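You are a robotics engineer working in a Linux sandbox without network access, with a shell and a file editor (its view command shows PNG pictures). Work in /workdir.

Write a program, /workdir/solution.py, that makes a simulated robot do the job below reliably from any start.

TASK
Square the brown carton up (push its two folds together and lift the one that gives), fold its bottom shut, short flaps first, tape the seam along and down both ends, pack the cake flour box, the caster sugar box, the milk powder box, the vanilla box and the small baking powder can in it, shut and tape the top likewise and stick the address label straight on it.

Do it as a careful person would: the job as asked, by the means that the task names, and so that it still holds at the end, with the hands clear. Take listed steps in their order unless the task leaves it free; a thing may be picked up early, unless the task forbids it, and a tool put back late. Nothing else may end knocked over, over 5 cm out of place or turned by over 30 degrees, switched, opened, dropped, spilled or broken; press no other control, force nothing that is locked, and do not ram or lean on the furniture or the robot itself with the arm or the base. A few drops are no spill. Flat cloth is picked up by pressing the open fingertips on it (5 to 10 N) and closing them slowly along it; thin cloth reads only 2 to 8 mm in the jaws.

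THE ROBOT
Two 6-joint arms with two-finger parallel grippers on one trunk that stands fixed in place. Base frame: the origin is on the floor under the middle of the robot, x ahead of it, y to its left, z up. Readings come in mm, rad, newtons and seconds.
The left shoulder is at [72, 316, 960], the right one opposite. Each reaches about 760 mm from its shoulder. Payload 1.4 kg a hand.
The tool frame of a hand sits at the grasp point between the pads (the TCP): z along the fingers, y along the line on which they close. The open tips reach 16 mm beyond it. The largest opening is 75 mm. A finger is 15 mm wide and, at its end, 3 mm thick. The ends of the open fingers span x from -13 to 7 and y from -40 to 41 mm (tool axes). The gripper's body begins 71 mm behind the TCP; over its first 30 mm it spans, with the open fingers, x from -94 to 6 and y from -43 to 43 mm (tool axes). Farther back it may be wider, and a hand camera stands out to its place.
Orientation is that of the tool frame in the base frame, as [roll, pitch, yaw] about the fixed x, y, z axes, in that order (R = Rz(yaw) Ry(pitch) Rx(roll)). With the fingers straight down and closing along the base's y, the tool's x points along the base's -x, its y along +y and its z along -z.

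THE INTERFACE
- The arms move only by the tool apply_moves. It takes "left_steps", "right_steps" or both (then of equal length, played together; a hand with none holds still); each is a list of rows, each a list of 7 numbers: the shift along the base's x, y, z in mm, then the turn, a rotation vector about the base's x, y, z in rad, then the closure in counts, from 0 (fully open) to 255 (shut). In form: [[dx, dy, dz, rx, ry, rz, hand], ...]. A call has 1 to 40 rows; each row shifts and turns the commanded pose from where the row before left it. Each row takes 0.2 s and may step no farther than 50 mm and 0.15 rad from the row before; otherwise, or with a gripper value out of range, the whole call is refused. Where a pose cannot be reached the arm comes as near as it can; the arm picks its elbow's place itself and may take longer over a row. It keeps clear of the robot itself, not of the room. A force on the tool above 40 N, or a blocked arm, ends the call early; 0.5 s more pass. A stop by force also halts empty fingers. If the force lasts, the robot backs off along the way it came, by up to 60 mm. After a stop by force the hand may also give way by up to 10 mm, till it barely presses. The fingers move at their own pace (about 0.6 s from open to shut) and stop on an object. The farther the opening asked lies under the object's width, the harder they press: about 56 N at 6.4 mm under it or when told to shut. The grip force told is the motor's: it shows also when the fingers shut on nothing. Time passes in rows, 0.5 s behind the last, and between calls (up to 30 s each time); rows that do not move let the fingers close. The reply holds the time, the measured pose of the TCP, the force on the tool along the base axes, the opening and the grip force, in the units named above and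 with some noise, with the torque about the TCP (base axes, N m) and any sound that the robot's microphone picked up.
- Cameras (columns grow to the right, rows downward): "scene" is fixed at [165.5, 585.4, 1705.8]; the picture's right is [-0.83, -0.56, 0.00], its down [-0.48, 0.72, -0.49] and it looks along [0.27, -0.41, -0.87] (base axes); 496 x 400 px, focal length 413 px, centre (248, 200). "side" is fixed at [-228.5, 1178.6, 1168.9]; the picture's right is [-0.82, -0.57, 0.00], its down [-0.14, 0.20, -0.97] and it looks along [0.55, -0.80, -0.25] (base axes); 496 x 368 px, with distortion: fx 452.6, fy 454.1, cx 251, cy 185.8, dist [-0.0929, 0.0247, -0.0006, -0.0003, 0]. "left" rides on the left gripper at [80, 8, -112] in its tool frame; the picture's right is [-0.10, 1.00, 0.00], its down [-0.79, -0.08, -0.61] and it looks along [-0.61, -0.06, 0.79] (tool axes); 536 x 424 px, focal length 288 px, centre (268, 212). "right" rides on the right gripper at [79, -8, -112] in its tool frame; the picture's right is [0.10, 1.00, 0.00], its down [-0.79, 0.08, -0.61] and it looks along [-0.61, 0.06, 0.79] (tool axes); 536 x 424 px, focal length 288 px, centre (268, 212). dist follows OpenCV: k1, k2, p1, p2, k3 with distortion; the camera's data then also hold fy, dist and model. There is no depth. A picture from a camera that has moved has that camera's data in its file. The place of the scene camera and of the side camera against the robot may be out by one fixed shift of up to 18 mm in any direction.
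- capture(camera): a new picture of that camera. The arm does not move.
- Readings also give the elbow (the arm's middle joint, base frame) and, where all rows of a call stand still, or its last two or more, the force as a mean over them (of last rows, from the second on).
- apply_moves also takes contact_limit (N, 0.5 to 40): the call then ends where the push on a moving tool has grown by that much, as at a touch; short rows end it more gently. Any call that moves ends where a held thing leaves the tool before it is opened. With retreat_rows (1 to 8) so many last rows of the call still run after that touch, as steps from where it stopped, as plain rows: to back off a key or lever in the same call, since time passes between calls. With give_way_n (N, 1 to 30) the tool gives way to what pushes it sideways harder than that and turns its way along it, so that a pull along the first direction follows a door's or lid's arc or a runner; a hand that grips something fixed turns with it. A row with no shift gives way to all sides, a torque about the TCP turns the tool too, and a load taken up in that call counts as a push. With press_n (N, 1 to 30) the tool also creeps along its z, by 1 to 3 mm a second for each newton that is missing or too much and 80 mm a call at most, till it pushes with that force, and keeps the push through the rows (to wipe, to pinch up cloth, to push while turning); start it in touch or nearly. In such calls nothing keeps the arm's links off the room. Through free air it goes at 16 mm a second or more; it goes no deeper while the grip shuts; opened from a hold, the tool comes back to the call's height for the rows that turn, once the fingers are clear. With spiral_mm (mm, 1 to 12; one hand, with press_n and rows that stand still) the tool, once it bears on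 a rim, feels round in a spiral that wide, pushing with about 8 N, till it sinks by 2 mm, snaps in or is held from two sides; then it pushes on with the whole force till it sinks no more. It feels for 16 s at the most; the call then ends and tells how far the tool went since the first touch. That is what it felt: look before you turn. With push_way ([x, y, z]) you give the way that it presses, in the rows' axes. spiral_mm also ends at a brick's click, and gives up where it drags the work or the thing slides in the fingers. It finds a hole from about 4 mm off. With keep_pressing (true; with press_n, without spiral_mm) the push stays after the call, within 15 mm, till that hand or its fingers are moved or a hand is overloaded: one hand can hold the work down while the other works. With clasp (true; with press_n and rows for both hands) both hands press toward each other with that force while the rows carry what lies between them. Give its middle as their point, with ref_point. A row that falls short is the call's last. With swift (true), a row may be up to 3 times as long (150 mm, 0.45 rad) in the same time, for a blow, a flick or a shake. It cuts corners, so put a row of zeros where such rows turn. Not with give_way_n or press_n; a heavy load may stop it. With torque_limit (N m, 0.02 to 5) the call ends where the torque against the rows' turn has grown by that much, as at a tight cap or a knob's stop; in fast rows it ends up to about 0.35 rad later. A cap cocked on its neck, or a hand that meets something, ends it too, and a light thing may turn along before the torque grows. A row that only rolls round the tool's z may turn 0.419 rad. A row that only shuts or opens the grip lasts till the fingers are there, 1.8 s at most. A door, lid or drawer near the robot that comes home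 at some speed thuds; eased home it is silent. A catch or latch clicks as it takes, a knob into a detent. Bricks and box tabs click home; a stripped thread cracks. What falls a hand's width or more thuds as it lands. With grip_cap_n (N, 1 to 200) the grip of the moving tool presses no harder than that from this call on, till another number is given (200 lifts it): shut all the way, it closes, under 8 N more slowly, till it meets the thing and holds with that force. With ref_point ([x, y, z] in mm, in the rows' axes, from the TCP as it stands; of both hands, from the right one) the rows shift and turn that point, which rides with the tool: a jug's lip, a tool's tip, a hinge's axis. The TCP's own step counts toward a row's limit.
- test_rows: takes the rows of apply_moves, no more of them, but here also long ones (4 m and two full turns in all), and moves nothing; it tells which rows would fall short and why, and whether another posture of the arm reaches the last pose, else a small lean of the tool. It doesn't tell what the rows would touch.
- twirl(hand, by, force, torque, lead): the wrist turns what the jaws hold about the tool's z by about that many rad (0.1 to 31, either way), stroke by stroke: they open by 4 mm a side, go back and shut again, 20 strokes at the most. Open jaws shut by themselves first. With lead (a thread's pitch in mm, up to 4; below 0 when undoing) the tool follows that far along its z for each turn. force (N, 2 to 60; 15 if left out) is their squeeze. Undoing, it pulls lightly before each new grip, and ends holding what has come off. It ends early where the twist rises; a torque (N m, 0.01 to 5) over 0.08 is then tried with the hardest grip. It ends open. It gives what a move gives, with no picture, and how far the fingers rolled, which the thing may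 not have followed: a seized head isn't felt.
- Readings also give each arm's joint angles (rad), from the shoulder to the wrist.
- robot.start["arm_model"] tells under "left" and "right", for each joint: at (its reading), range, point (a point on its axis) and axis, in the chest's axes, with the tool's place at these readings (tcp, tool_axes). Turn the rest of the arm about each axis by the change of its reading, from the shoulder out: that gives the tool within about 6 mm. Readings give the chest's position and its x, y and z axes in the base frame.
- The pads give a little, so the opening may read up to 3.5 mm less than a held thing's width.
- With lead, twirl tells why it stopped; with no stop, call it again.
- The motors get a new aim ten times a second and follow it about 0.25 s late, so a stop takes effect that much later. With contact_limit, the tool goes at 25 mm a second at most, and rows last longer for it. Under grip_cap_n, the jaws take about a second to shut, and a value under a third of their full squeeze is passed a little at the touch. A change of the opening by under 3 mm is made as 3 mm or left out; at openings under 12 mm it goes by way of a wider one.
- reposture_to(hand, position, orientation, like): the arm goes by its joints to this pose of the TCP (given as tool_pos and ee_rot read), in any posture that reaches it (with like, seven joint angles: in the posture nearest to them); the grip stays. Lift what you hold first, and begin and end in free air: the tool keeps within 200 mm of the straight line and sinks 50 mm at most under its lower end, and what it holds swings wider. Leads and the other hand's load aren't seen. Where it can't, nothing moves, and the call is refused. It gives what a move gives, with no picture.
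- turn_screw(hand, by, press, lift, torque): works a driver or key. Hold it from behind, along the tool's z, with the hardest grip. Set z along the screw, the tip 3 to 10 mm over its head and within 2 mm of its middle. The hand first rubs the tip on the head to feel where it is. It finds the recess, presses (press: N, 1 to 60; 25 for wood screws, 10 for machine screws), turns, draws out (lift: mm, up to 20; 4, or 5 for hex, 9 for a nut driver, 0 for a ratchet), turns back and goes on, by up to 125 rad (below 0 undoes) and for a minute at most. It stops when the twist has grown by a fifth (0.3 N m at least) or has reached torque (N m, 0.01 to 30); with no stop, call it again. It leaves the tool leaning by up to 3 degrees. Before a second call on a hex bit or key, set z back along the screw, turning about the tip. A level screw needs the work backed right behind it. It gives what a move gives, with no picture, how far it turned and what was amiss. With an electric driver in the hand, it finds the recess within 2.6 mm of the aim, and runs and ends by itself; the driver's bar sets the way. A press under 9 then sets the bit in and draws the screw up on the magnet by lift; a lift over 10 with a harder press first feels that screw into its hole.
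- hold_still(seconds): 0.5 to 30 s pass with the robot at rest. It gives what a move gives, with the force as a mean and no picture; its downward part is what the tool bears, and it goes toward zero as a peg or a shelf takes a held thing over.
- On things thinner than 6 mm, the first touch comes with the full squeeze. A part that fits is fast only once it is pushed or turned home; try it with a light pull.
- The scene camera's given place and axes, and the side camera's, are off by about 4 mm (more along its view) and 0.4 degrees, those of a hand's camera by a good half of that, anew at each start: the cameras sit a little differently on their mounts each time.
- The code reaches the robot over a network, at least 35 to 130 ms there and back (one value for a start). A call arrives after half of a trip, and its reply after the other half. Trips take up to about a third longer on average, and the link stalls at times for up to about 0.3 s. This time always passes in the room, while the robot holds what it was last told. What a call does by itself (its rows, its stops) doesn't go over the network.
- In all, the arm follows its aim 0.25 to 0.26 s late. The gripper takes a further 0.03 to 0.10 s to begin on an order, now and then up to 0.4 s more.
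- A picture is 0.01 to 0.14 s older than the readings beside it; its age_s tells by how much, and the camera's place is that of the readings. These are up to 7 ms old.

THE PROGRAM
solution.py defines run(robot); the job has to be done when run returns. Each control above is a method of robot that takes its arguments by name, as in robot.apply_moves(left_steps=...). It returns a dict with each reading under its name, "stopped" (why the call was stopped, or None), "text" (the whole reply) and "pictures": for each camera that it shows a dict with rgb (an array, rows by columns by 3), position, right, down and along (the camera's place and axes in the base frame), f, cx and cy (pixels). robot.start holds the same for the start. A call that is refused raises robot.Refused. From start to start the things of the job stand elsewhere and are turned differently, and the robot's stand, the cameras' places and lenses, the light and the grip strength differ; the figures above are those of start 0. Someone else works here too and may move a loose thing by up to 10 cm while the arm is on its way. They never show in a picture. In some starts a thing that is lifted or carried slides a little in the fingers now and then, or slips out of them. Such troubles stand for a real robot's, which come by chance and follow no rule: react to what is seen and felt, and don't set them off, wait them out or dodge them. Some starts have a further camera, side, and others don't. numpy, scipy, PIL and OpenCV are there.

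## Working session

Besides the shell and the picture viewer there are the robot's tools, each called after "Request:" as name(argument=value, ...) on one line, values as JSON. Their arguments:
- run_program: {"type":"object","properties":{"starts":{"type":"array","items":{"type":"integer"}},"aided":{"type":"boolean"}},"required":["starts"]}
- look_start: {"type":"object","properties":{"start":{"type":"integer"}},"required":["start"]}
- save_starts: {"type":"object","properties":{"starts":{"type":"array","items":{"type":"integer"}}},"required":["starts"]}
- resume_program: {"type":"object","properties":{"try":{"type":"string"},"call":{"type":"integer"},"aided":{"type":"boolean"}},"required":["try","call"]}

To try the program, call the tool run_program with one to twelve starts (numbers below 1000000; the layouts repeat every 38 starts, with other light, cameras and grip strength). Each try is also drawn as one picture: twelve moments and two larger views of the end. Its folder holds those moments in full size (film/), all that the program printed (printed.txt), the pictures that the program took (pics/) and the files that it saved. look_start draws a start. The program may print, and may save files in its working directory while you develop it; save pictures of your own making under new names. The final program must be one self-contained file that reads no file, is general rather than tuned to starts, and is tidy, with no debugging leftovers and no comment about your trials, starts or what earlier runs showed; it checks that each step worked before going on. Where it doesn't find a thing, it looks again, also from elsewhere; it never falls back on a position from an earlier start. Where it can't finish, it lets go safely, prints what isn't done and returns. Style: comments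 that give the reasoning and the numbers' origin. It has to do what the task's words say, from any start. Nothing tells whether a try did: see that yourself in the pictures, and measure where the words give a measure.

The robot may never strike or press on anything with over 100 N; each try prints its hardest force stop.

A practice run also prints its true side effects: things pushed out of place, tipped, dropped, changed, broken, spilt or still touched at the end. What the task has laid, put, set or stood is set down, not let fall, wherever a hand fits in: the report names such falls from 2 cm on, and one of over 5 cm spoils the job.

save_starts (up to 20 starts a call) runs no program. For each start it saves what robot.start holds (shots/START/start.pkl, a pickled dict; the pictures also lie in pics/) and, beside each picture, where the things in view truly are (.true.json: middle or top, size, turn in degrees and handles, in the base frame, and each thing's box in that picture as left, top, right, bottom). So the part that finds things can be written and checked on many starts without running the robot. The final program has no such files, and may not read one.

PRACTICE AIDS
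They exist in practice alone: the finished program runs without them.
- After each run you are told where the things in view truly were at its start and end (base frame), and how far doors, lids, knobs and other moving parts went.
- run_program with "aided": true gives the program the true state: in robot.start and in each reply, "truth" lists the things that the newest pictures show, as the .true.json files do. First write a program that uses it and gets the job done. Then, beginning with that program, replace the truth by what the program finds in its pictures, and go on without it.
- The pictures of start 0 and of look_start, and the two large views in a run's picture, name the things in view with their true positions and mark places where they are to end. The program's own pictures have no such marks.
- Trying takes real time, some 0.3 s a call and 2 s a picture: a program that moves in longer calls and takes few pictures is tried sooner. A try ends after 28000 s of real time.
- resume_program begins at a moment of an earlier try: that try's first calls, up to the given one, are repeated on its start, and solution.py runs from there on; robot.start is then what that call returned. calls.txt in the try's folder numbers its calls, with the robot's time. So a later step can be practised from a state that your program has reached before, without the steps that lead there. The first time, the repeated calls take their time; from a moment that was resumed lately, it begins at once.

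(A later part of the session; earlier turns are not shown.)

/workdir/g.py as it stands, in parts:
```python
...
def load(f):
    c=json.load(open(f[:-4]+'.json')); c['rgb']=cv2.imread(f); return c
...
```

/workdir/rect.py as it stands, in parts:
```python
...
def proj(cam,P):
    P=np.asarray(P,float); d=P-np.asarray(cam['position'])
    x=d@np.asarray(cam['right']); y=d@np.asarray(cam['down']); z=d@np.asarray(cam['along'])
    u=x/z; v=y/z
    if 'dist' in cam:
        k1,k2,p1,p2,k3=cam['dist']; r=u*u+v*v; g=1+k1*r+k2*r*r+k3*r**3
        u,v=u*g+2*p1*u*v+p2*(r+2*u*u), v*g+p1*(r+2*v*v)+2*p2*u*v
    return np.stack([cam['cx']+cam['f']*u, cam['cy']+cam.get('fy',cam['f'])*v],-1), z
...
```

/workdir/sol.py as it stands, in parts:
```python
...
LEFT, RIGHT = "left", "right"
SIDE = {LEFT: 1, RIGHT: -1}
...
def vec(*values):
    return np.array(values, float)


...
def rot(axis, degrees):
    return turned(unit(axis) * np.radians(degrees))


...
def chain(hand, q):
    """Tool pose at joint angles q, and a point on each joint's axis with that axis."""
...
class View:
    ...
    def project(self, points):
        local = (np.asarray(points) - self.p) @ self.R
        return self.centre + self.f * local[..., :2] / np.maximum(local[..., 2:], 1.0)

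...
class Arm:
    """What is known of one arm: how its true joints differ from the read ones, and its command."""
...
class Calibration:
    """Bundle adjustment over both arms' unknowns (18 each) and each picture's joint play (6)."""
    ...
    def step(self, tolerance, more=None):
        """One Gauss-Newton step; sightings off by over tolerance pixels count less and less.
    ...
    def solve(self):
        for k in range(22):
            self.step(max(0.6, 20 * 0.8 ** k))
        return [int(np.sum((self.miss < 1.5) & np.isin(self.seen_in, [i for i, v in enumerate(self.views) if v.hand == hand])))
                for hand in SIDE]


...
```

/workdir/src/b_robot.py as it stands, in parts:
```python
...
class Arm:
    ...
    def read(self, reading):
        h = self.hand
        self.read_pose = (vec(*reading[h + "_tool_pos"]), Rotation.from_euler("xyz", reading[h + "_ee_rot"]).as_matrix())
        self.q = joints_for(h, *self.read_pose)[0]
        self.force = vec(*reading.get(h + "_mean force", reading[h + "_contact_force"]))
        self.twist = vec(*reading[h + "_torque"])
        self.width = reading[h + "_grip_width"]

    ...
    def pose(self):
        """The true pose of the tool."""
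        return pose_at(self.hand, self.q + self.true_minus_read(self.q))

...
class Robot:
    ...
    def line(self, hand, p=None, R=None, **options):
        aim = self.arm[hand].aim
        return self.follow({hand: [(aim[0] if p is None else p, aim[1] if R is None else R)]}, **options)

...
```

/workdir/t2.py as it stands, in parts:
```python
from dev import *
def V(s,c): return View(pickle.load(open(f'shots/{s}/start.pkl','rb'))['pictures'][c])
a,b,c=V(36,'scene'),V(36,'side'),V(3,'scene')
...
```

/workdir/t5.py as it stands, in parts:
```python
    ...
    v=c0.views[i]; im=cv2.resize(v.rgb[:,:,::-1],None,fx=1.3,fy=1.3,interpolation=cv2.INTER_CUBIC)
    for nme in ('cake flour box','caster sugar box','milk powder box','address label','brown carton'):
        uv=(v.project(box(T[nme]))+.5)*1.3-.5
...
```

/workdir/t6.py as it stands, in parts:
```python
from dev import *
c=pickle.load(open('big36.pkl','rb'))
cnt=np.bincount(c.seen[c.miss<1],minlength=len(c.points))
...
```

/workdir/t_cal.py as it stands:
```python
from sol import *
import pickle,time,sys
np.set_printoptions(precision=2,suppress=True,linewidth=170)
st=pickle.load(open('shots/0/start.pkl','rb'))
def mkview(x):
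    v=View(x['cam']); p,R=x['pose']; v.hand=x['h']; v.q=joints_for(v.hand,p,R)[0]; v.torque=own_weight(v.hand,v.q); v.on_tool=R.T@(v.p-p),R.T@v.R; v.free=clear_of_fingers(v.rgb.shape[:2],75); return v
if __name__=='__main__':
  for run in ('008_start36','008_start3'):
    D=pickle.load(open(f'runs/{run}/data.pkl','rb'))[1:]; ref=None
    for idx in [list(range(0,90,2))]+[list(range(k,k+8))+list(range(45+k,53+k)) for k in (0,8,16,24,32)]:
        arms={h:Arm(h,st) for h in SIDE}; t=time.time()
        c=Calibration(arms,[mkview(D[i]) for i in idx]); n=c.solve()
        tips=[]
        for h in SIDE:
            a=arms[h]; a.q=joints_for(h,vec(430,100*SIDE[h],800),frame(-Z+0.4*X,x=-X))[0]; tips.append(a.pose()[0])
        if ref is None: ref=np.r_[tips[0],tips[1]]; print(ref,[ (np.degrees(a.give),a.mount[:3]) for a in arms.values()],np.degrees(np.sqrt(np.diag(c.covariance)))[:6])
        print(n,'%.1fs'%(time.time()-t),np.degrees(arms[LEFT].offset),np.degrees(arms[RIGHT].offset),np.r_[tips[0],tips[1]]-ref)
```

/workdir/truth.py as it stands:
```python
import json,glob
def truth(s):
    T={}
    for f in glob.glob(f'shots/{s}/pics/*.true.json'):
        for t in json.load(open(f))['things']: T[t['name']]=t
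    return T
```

View /workdir/v/a.png

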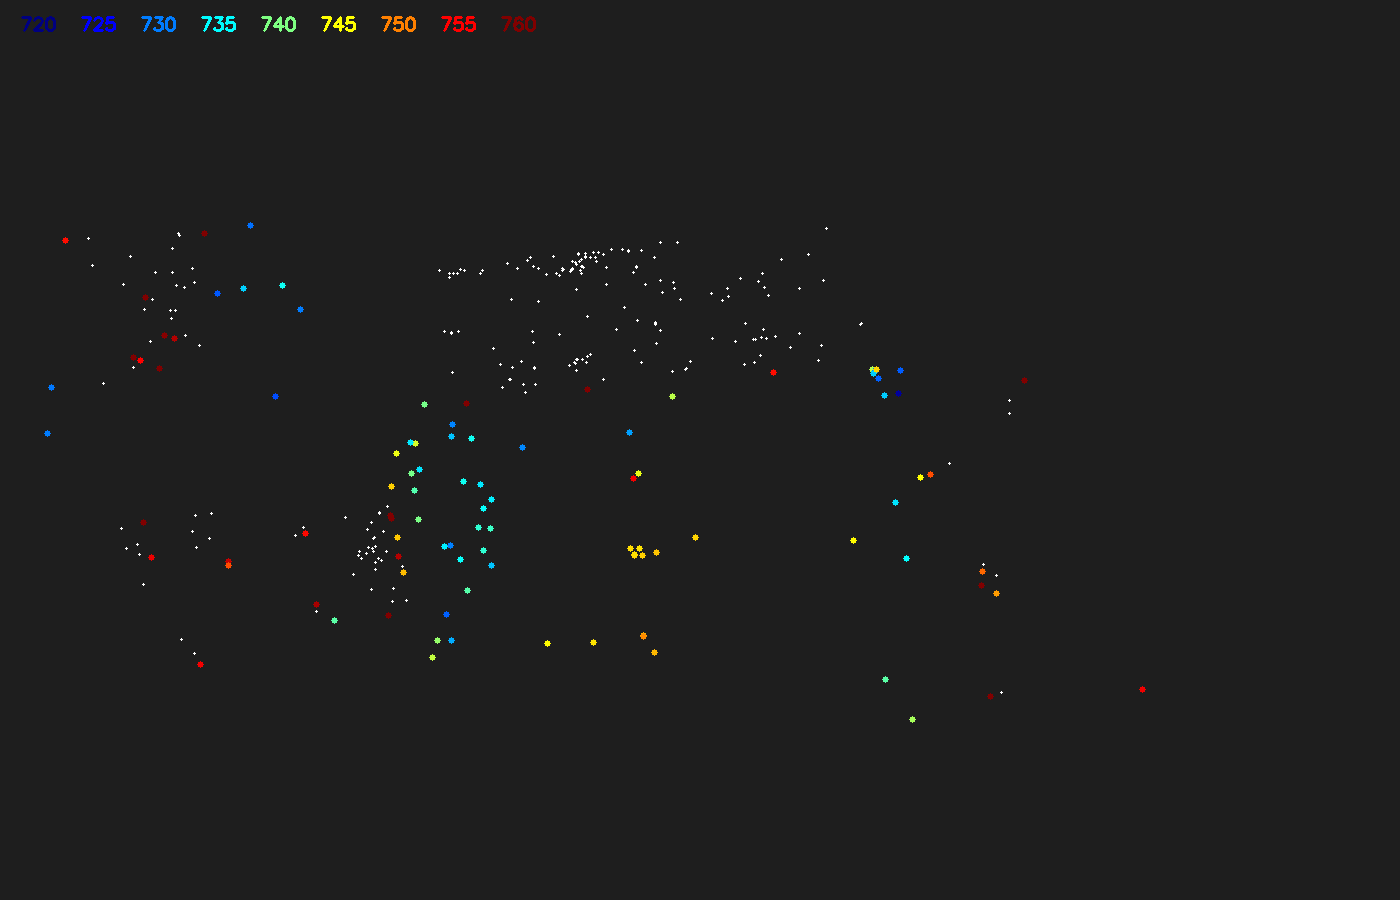

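```bash
cd /workdir && cat rect.py; cat > t7.py <<'E'
from dev import *
import truth,itertools
T=truth.truth(36)
c=pickle.load(open('big36.pkl','rb'))
def ortho(v,cx,cy,z,half=90,s=2):
    g=np.arange(-half,half,1/s)
    P=np.stack(np.broadcast_arrays((cx-g)[:,None],(cy-g)[None,:],z),-1).astype(float)
    uv=v.project(P).astype(np.float32)
    im=cv2.remap(v.rgb[:,:,::-1],uv[...,0],uv[...,1],cv2.INTER_CUBIC)
    ok=cv2.remap(v.free.astype(np.uint8),uv[...,0],uv[...,1],cv2.INTER_NEAREST)
    return im,ok.mean()
rows=[]
for nme in ('address label','cake flour box','vanilla box'):
    t=T[nme]; z=t['centre'][2]+t['size'][2]/2
    L=[]
    for i,v in enumerate(c.views):
        im,ok=ortho(v,*t['centre'][:2],z)
        if ok>.9:
            R=rot(Z,t['yaw']); pts=[R@vec(a*t['size'][0]/2,b*t['size'][1]/2,0) for a,b in ((1,1),(1,-1),(-1,-1),(-1,1))]
            cv2.polylines(im,[np.int32([(180-2*p[1],180-2*p[0]) for p in pts])],True,(0,255,0),1)
            cv2.putText(im,f'{i} {v.hand[0]} {np.round(v.p).astype(int)}',(3,14),0,.45,(0,255,255),1)
            L.append((np.linalg.norm(v.p-t['centre']),im))
    L.sort(key=lambda x:x[0]); L=[x[1] for x in L[:8:2]]
    while len(L)<4: L.append(np.zeros((360,360,3),np.uint8))
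    rows.append(np.hstack(L))
cv2.imwrite('v/a.png',np.vstack(rows))
E
python3 t7.py
```

```text
import pickle, numpy as np, cv2
def proj(cam,P):
    P=np.asarray(P,float); d=P-np.asarray(cam['position'])
    x=d@np.asarray(cam['right']); y=d@np.asarray(cam['down']); z=d@np.asarray(cam['along'])
    u=x/z; v=y/z
    if 'dist' in cam:
        k1,k2,p1,p2,k3=cam['dist']; r=u*u+v*v; g=1+k1*r+k2*r*r+k3*r**3
        u,v=u*g+2*p1*u*v+p2*(r+2*u*u), v*g+p1*(r+2*v*v)+2*p2*u*v
    return np.stack([cam['cx']+cam['f']*u, cam['cy']+cam.get('fy',cam['f'])*v],-1), z
def topview(cam,z=745,x=(200,900),y=(-700,700),s=1.0):
    X=np.arange(x[1],x[0],-s); Y=np.arange(y[1],y[0],-s)
    P=np.stack(np.broadcast_arrays(X[:,None],Y[None,:],z),-1)
    uv,d=proj(cam,P); uv[d<=0]=-1
    return cv2.remap(cam['rgb'],uv[...,0].astype('f4'),uv[...,1].astype('f4'),cv2.INTER_CUBIC)
```

View /workdir/v/a.png

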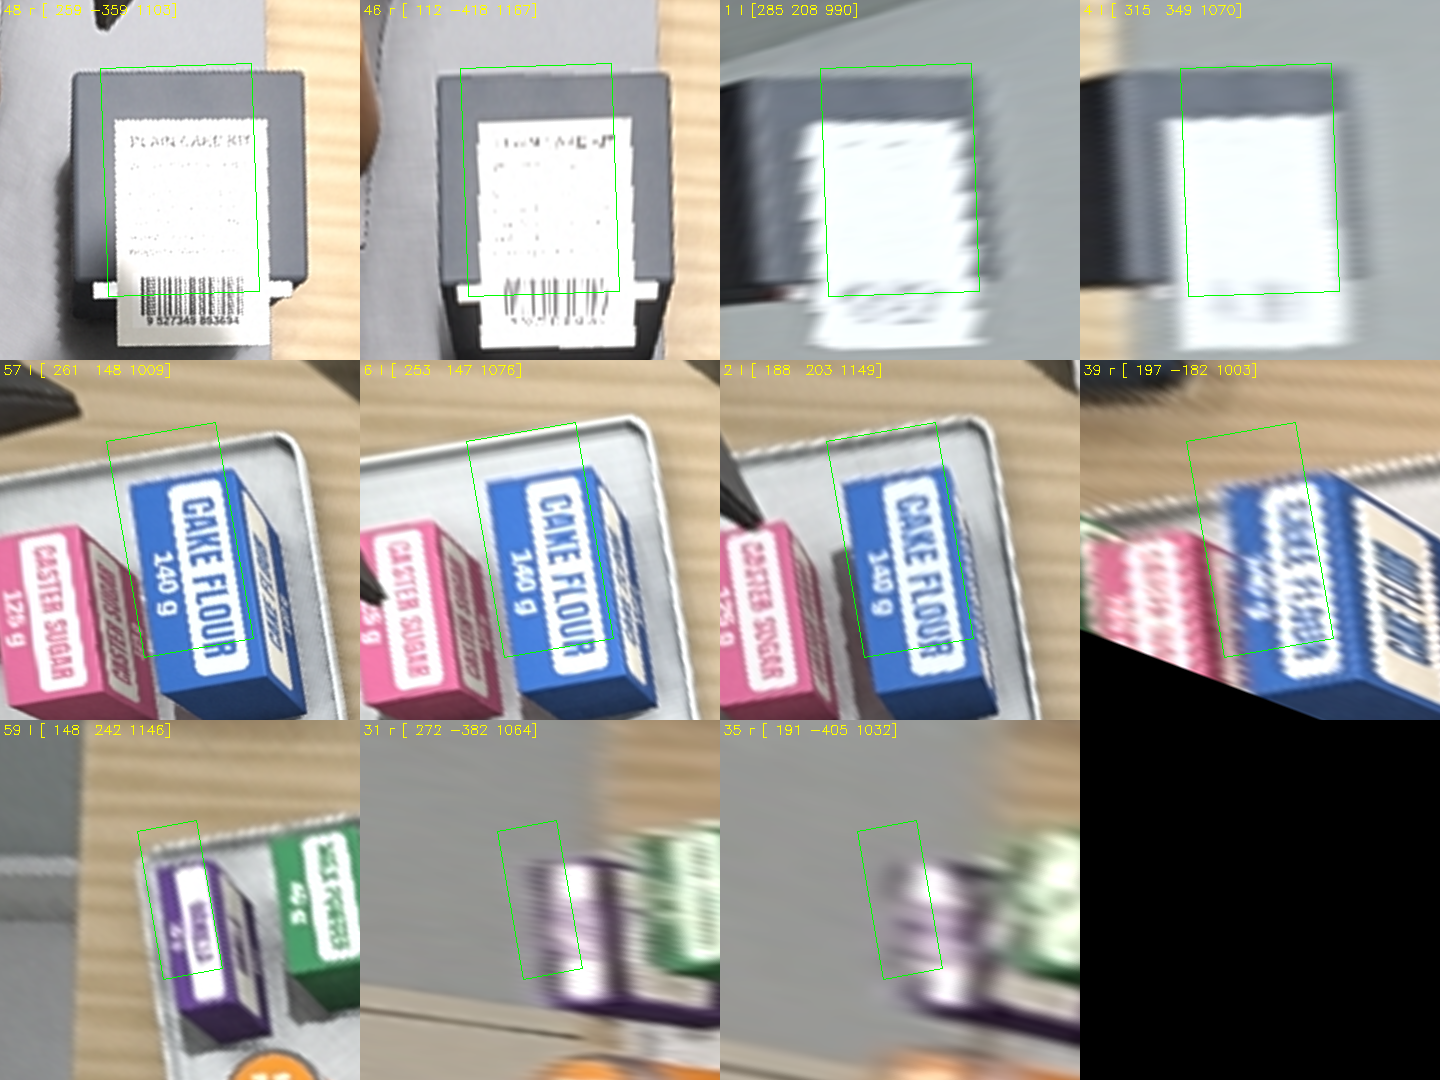

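```bash
cd /workdir && cat > t8.py <<'E'
from t_cal import *
D=pickle.load(open('runs/008_start3/data.pkl','rb'))[1:]
arms={h:Arm(h,st) for h in SIDE}
c=Calibration(arms,[mkview(D[i]) for i in range(0,90,2)]); print(c.solve(),len(c.points),np.median(c.miss))
for h,a in arms.items(): print(h,np.degrees(a.offset),np.degrees(a.give),a.mount[:3],np.degrees(a.mount[3:]))
z=c.points[:,2]; m=np.abs(z-740)<25; print(np.histogram(z[m],np.arange(715,766,2))[0])
pickle.dump(c,open('big3.pkl','wb'))
E
python3 t8.py; sed -e 's/truth(36)/truth(3)/; s/big36/big3/' t7.py > t7b.py; python3 t7b.py
```

```text
[2588, 2589] 1428 0.2599073090404109
left [-0.82 -0.14  0.53 -1.19 -2.29  1.98] [0.04 0.05 0.04 0.28 0.81 0.51] [-0.66  0.32  2.25] [ 0.04  0.11 -0.03]
right [-0.16  0.06  0.15 -1.12 -0.98 -1.53] [0.04 0.05 0.04 0.21 0.7  0.52] [ 2.4 -0.8 -4.1] [ 0.04 -0.07  0.02]
[ 2  2 11 10 12 18 26 32 44 56 52 24 41 33 53 66 72 26 12  8 13 10 14  6 14]
```

View /workdir/v/a.png

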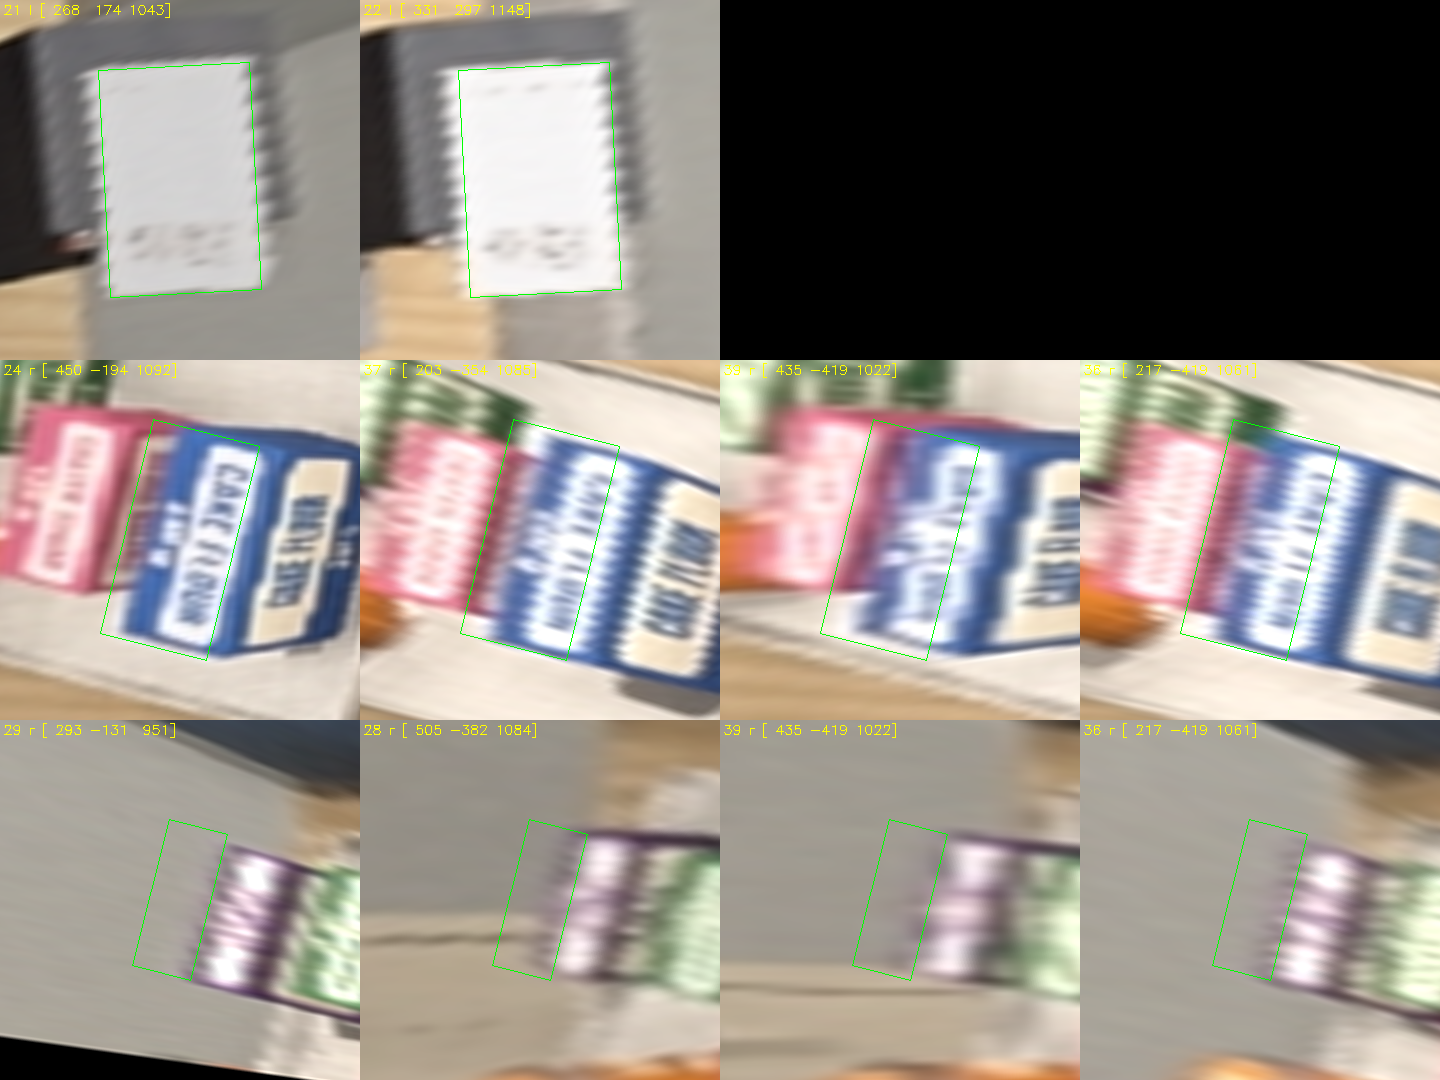

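```bash
cd /workdir && cat runs/018_start36/log.txt | head -30; cat runs/021_start36/log.txt | head -40; cat > t9.py <<'E'
from dev import *
import truth
from rect import proj
ims=[]
for s in (36,3,0,1,2,4,5,6):
    st=pickle.load(open(f'shots/{s}/start.pkl','rb')); T=truth.truth(s); cam=st['pictures']['scene']
    for nme in ('address label','cake flour box'):
        t=T[nme]; z=t['centre'][2]+t['size'][2]/2; cx,cy=t['centre'][:2]
        g=np.arange(-90,90,1/1.5); P=np.stack(np.broadcast_arrays((cx-g)[:,None],(cy-g)[None,:],z),-1).astype(float)
        uv,d=proj(cam,P); uv=(uv-.5).astype('f4'); im=cv2.remap(cam['rgb'][:,:,::-1].copy(),uv[...,0],uv[...,1],cv2.INTER_CUBIC)
        R=rot(Z,t['yaw']); pts=[R@vec(a*t['size'][0]/2,b*t['size'][1]/2,0) for a,b in ((1,1),(1,-1),(-1,-1),(-1,1))]
        cv2.polylines(im,[np.int32([(135-1.5*p[1],135-1.5*p[0]) for p in pts])],True,(0,255,0),1); cv2.putText(im,str(s),(3,14),0,.5,(0,255,255),1); ims.append(im)
cv2.imwrite('v/a.png',np.vstack([np.hstack(ims[k:k+4]) for k in range(0,16,4)]))
E
python3 t9.py
```

```text
touch [390.  211.7 741.2] [ 410.5 -179.2  746. ] d 391.4 F [-1.8  0.5  3. ] wall 2.0
hover [391.  211.4 741.3] [ 405.  -179.4  746.9] d 391.2 F [ 2.2  1.1 -2.2] wall 2.0
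meet [391.2 211.4 741.2] [ 404.9 -155.8  745. ] d 367.5 F [ 1.7 -1.8  1.3] wall 2.0
push [391.3 211.2 740.4] [ 402.8 -156.7  744.3] d 368.1 F [ 0.8 -2.3  1.9] wall 2.0
push [391.6 211.8 740.1] [ 402.8 -156.2  745.1] d 368.2 F [ 1.3 -6.9 -0.5] wall 2.0
th4 [392.8 212.5 739.2] [ 394.2 -155.9  745.9] d 368.5 F [  2.5 -11.8  -3.3] wall 2.0
th9 [393.  212.4 738.7] [ 392.  -155.3  758.2] d 368.2 F [  1.7 -17.5  -2.2] wall 6.6
th24 [392.9 211.5 739.6] [ 404.1 -141.9  807. ] d 359.9 F [ -0.8 -15.9   2.8] wall 25.8
th45 [391.7 210.3 740.3] [ 405.4 -112.   850.9] d 341.1 F [-0.2 -6.  -0.1] wall 45.8
th70 [391.7 209.9 740.7] [404.4 -58.5 886.2] d 305.5 F [-1.  -4.1 -0.8] wall 71.1
th100 [391.6 209.8 740.7] [400.8  16.8 893.1] d 246.0 F [-3.2 -5.8  1.7] wall 102.2
== CK sq call 55 t 69.2
left off #57 carton [415.0, 107.0, 742.0] -87.0 0 in [371.0, 105.0, 818.0] bbf=0 btf=0 bw=78.7 fbf=0 ftf=0 lbf=0 lw=101.3 rtf=-0
at115 #59 carton [416.0, 113.0, 742.0] -87.0 0 in [371.0, 111.0, 818.0] bbf=0 btf=0 bw=66.8 fbf=0 ftf=0 lbf=0 lw=113.2 rtf=-0
[(105, 105.1), (95, 94.6), (85, 84.3), (75, 73.6)]
at130 #69 carton [416.0, 150.0, 742.0] -86.0 0 in [371.0, 146.0, 818.0] bbf=0 btf=0 bw=63.4 fbf=0 ftf=0 lbf=0 rbf=-0 rtf=-0
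gripped r p=[ 408.7 -290.5  778.4] err=[ 3.  -3.   1.4] rot=[-0.4 -0.9 -0.2] F=[0.3 0.2 3.8] w=21.9
turn -48
pivoted r p=[ 417.6 -202.5  779. ] err=[-1.9 -2.4  2. ] rot=[-0.7  0.1  0.6] F=[-3.5 -1.8  0.5] w=21.9
[ 485. -219.  777.] [ 481.7 -240.1  777. ] [  0.   0. -45.]
gripped r p=[ 419.6 -182.9  776.8] err=[-2.5 -2.8 -0.2] rot=[0.2 0.4 0.1] F=[-0.7  0.4  4.2] w=21.9
(array([ 69. , -36.2,  -0.8]), array([[ 1., -0., -0.],
       [-0., -1.,  0.],
       [-0., -0., -1.]]))
lifted r p=[ 424.3 -180.7  892.4] err=[ 2.2 -0.6 -4.6] rot=[0.2 0.3 0.2] F=[-0.1 -0.6 -6.4] w=21.9
[[ 0.  -0.2 -6.7 22.  26.   1. ]
 [ 0.4  0.1 -2.2 17.  34.   0. ]
 [-5.  -1.6 -5.1 19.  25.  -1. ]
 [ 5.2  1.7 -3.6 17.  32.   5. ]
 [-4.4 -2.7 -5.2 24.  21.   6. ]
 [ 4.8  2.5 -3.4 17.  34.  -4. ]] [ 0.2 -0.  -4.4 19.3 28.7  1.2] [[ 0.7 -0.7 -0. ]
 [-0.7 -0.7  0. ]
 [-0.  -0.  -1. ]]
{'name': 'red tape gun', 'centre': [497.0, -198.0, 891.0], 'size': [307.0, 125.0, 58.0], 'yaw': -44.0, 'tilt': 1, 'foot_top_z': [860.0, 922.0], 'handles': [[417.0, -146.0, 890.0]]} [ 499.  -200.5  893.7]
upright r p=[ 406.7  -33.7 1044.6] err=[ 1.5  0.2 -8.4] rot=[-2.   1.   0.1] F=[ 3.2  3.1 -3.8] w=21.9
 r p=[ 407.1  -34.6 1071.9] err=[ 1.9 -0.7 -6.1] rot=[-1.4  0.7 -0.3] F=[ 0.9 -0.4 -7.2] w=21.9
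 r p=[ 406.5  -33.6 1047.1] err=[ 1.3  0.4 -5.9] rot=[-1.5  1.  -0.3] F=[ 0.7 -0.2 -1.5] w=21.9
 r p=[ 430.2  -34.3 1046.3] err=[ 0.  -0.4 -6.7] rot=[-1.3  0.9  0.1] F=[-3.5 -2.9 -4.3] w=21.9
 r p=[ 406.9  -33.1 1046.1] err=[ 1.7  0.8 -6.9] rot=[-1.5  1.1  0.1] F=[ 3.5  3.4 -4.1] w=21.9
 r p=[ 404.   -10.7 1048.4] err=[-1.2 -1.8 -4.6] rot=[-1.1  0.8  0. ] F=[-2.2 -4.1 -4.6] w=21.9
 r p=[ 406.6  -34.  1044.6] err=[ 1.4 -0.1 -8.4] rot=[-1.7  1.2  0.3] F=[ 2.4  3.5 -3.9] w=21.9
[[ 0.9 -0.4 -7.2 22.  -1.   8. ]
 [ 0.7 -0.2 -1.5  5.  11.   8. ]
 [-3.5 -2.9 -4.3 11.  10.  -5. ]
 [ 3.5  3.4 -4.1 14.   5.   6. ]
 [-2.2 -4.1 -4.6 14.   8.   9. ]
 [ 2.4  3.5 -3.9 14.   9.  -3. ]] [ 0.3 -0.1 -4.3 13.3  7.   3.8] [[ 0.1 -0.3  1. ]
 [-0.3  0.9  0.3]
 [-0.9 -0.3 -0. ]]
{'name': 'red tape gun', 'centre': [431.0, -58.0, 991.0], 'size': [307.0, 125.0, 58.0], 'yaw': -74.0, 'tilt': 89, 'foot_top_z': [825.0, 1157.0], 'handles': [[417.0, -11.0, 1072.0]]} [420.3 -90.4 992.5]
== CK gun call 65 t 104.8
```

View /workdir/v/a.png

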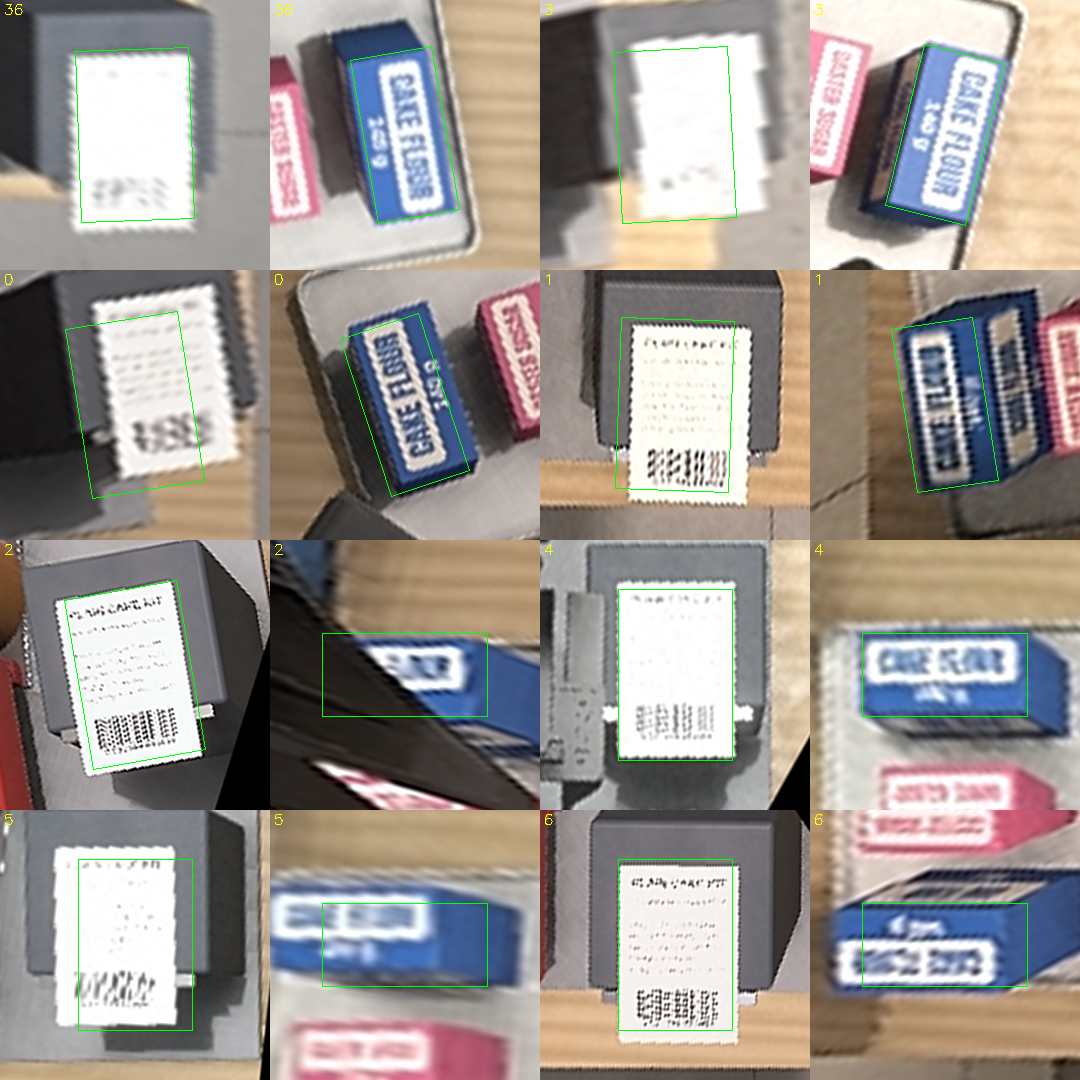

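```bash
cd /workdir && cat > t9.py <<'E'
from dev import *
import truth
from rect import proj
for s in range(0,38,3):
    st=pickle.load(open(f'shots/{s}/start.pkl','rb')); print(s,st['chest position'],np.round(st['chest axes'][0],3),list(st['pictures']))
print(st.keys())
print(open('runs/021_start36/calls.txt').read()[:600])
ims=[]
for s in (36,3):
  st=pickle.load(open(f'shots/{s}/start.pkl','rb'))
  for cn in ('scene','side'):
    if cn not in st['pictures']: ims.append(np.zeros((800,1000,3),np.uint8)); continue
    cam=st['pictures'][cn]; im=cv2.resize(cam['rgb'][:,:,::-1],None,fx=2,fy=2,interpolation=cv2.INTER_CUBIC)
    for h in SIDE:
        a=Arm(h,st); p,R,pts,ax=chain(h,a.q)
        for P in list(pts)+[p+R@vec(0,40,16),p+R@vec(0,-40,16)]:
            uv,d=proj(cam,P)
            if d>0: cv2.circle(im,tuple(np.int32(uv*2).tolist()),3,(0,255,0),-1)
    o=np.zeros((800,1000,3),np.uint8); im=im[:800,:1000]; o[:im.shape[0],:im.shape[1]]=im; ims.append(o)
cv2.imwrite('v/a.png',cv2.resize(np.vstack([np.hstack(ims[k:k+2]) for k in (0,2)]),None,fx=.75,fy=.75,interpolation=cv2.INTER_AREA))
E
python3 t9.py; ls runs/021_start36 | head -30
```

```text
0 [-0.2, -0.0, 960.0] [1. 0. 0.] ['scene', 'right', 'left', 'side']
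3 [0.2, 0.1, 960.0] [1. 0. 0.] ['scene', 'right', 'left', 'side']
6 [-0.0, 0.0, 960.0] [1. 0. 0.] ['scene', 'right', 'left', 'side']
9 [-0.0, -0.0, 960.1] [1. 0. 0.] ['scene', 'right', 'left', 'side']
12 [-0.2, -0.1, 960.0] [1. 0. 0.] ['scene', 'right', 'left', 'side']
15 [-0.0, -0.1, 960.0] [1. 0. 0.] ['scene', 'right', 'left', 'side']
18 [-0.0, -0.1, 960.0] [1. 0. 0.] ['scene', 'right', 'left', 'side']
21 [0.1, -0.2, 959.8] [1. 0. 0.] ['scene', 'right', 'left', 'side']
24 [0.0, 0.0, 960.1] [1. 0. 0.] ['scene', 'right', 'left', 'side']
27 [0.1, -0.2, 960.1] [1. 0. 0.] ['scene', 'right', 'left', 'side']
30 [0.0, -0.1, 959.9] [1. 0. 0.] ['scene', 'right', 'left', 'side']
33 [-0.1, -0.1, 960.0] [1. 0. 0.] ['scene', 'right', 'left', 'side']
36 [-0.2, 0.1, 960.0] [1. 0. 0.] ['scene', 'right', 'left', 'side']
dict_keys(['stopped', 'text', 'clock', 'left_tool_pos', 'left_ee_rot', 'left_contact_force', 'left_torque', 'left_grip_width', 'left_grip_force', 'left_joint angles', 'left_elbow', 'right_tool_pos', 'right_ee_rot', 'right_contact_force', 'right_torque', 'right_grip_width', 'right_grip_force', 'right_joint angles', 'right_elbow', 'chest position', 'chest axes', 'pictures', 'arm_model'])
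1 5.0 s apply_moves
2 5.1 s capture
3 5.1 s capture
4 7.3 s apply_moves
5 7.3 s capture
6 7.4 s capture
7 10.8 s apply_moves
8 10.8 s capture
9 10.9 s capture
10 14.3 s apply_moves
11 14.4 s capture
12 14.4 s capture
13 17.8 s apply_moves
14 17.9 s capture
15 17.9 s capture
16 21.3 s apply_moves
17 21.4 s capture
18 21.4 s capture
19 27.2 s apply_moves
20 27.3 s capture
21 27.4 s capture
22 29.8 s apply_moves
23 29.8 s capture
24 29.9 s capture
25 42.3 s apply_moves
26 45.2 s apply_moves
27 45.3 s capture
28 45.4 s capture
29 48.4 s apply_moves
30 49.5 s apply_moves
31 50.5 s apply_moves
32 51
calls.txt
ck_gun.pkl
film
film.png
lag.pkl
log.txt
pics
printed.txt
solution.py
view_0064.pkl
```

View /workdir/v/a.png

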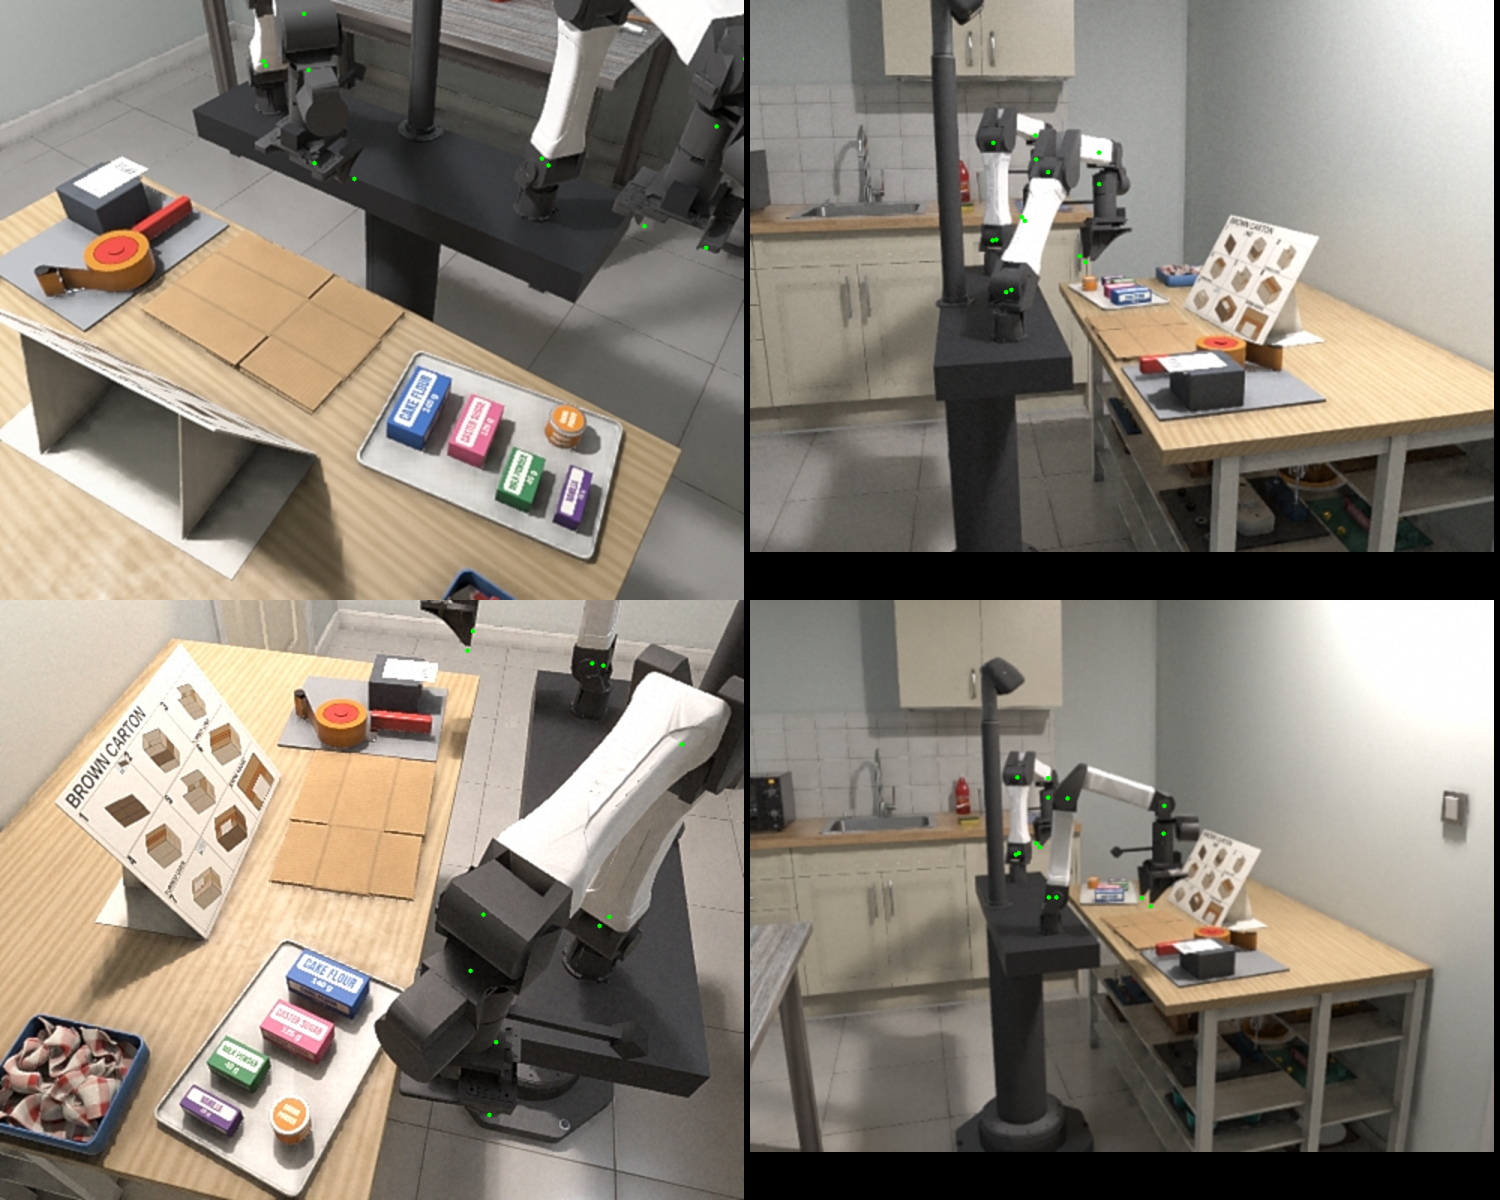

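```bash
cd /workdir && cat > t9.py <<'E'
from dev import *
np.set_printoptions(precision=2)
def cost(c):
    c.step(.6); c.step(.6); c.step(.6); c.step(.6)
    return (np.log1p((c.miss/.6)**2).sum()*.36/.16+((c.values/c.spread)**2).sum())
def plane(c):
    cnt=np.bincount(c.seen[c.miss<1],minlength=len(c.points)); P=c.points[(cnt>=3)&(np.abs(c.points[:,2]-735)<14)&(c.points[:,0]>250)]
    A=np.c_[np.ones(len(P)),(P[:,0]-450)/100,P[:,1]/100]; w=np.ones(len(P)); 
    for k in range(30):
        x=np.linalg.lstsq(A*w[:,None],P[:,2]*w,rcond=None)[0]; e=P[:,2]-A@x; w=1/np.sqrt(1+(e/1.5)**2)*np.where(e>2,.5,1)
    return x
for name in ('big36','big3'):
    c0=pickle.load(open(name+'.pkl','rb')); base=cost(c0); print(name,base,plane(c0),c0.views[0].f,c0.views[0].centre,c0.views[30].f)
    for what,vals in (('f',(-.01,.01)),('cx',(-2,2)),('cy',(-2,2)),('k1',(-.01,.01)),('asp',(-.005,.005))):
        out=[]
        for x in vals:
            c=copy.deepcopy(c0)
            for i,v in enumerate(c.views):
                m=c.seen_in==i; n=(c.pixels[m]-v.centre)/v.f
                if what=='f': n=n/(1+x)
                if what=='cx': n=n-[x/v.f,0]
                if what=='cy': n=n-[0,x/v.f]
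                if what=='k1': n=n*(1-x*(n**2).sum(1,keepdims=True))
                if what=='asp': n=n/[1,1+x]
                c.pixels[m]=v.centre+v.f*n
            out.append(cost(c)-base)
        a=(out[0]+out[1])/2; b=(out[1]-out[0])/2
        print(what,np.round(out),'best',-b/(2*a)*vals[1],'gain',b*b/4/a,'sd',vals[1]/np.sqrt(abs(a)),plane(c))
E
time python3 t9.py
```

```text
big36 8926.616322851884 [735.95  -2.25  -0.39] 287.5 [267.5 211.5] 287.5
f [391. 163.] best 0.0020659647466761914 gain 11.822368918160722 sd 0.0006008563465835763 [736.21  -2.95  -0.18]
cx [406. 484.] best -0.0879561671345583 gain 0.8608427485559935 sd 0.09479913685663714 [735.41  -2.7   -0.37]
cy [322. 279.] best 0.07046238591147949 gain 0.3731439938393957 sd 0.11535040318734621 [736.86  -2.65  -0.29]
k1 [461. 344.] best 0.0007272137836414065 gain 2.129875764698652 sd 0.0004982932062265003 [737.39  -3.6   -0.08]
asp [262. 222.] best 0.00020898851447913823 gain 0.42264007070341536 sd 0.00032146750813526675 [735.79  -2.4   -0.4 ]
big3 9229.444199344804 [736.55  -2.44  -0.19] 287.5 [267.5 211.5] 287.5
f [314. 184.] best 0.0013021919776869764 gain 4.222851492450863 sd 0.0006336830800458186 [737.88  -2.41  -0.28]
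cx [439. 390.] best 0.05956894204993279 gain 0.36747363920561565 sd 0.09826679505545573 [737.26  -2.32  -0.31]
cy [318. 290.] best 0.045524435206797664 gain 0.15765512895947778 sd 0.11465434415399087 [742.57  -3.03  -1.8 ]
k1 [444. 321.] best 0.0008050382554676481 gain 2.4810759384902226 sd 0.0005110889484539769 [738.43  -2.65  -0.53]
asp [299. 219.] best 0.0003879439169518507 gain 1.5595857181665618 sd 0.0003106449670044463 [735.69  -2.    -0.07]
real	0m6.153s
user	0m10.799s
sys	0m0.164s
```

```bash
cd /workdir && cat > t9.py <<'E'
from dev import *
v=pickle.load(open('runs/021_start36/view_0064.pkl','rb')); n,arms,st=pickle.load(open('runs/021_start36/ck_gun.pkl','rb'))
S=2.5
im=cv2.resize(v.rgb[:,:,::-1],None,fx=S,fy=S,interpolation=cv2.INTER_CUBIC)
def ln(a,b,c): 
    u=(v.project(np.array([a,b]))+.5)*S-.5; cv2.line(im,tuple(np.int32(u[0]*16).tolist()),tuple(np.int32(u[1]*16).tolist()),c,1,cv2.LINE_AA,4)
p,R=arms[RIGHT].pose()
def circ(o,Rg,c,r,col):
    t=np.linspace(0,2*np.pi,40); P=[o+Rg@vec(c[0]+r*np.cos(a),c[1]+r*np.sin(a),c[2]) for a in t]
    for a,b in zip(P,P[1:]): ln(a,b,col)
o=p+R@vec(63,-17,0); Rg=R@np.diag([1,-1,-1])
for z in (-24,24): circ(o,Rg,(34,7.5,z),55,(0,255,0)); circ(o,Rg,(141,-50,z),12.5,(0,255,0))
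for s in (-1,1): ln(p+R@vec(-13,s*14,16),p+R@vec(7,s*14,16),(0,255,255)); ln(p+R@vec(7,s*14,16),p+R@vec(7,s*36,-60),(0,255,255))
# own fingertips
p,R=v.tool
for s in (-1,1): ln(p+R@vec(-13,s*37.5,16),p+R@vec(7,s*37.5,16),(255,0,255)); ln(p+R@vec(7,s*37.5,16),p+R@vec(7,s*37.5,-60),(255,0,255))
cv2.imwrite('v/a.png',im[::-1,::-1])
E
python3 t9.py
```

```text
(no output)
```

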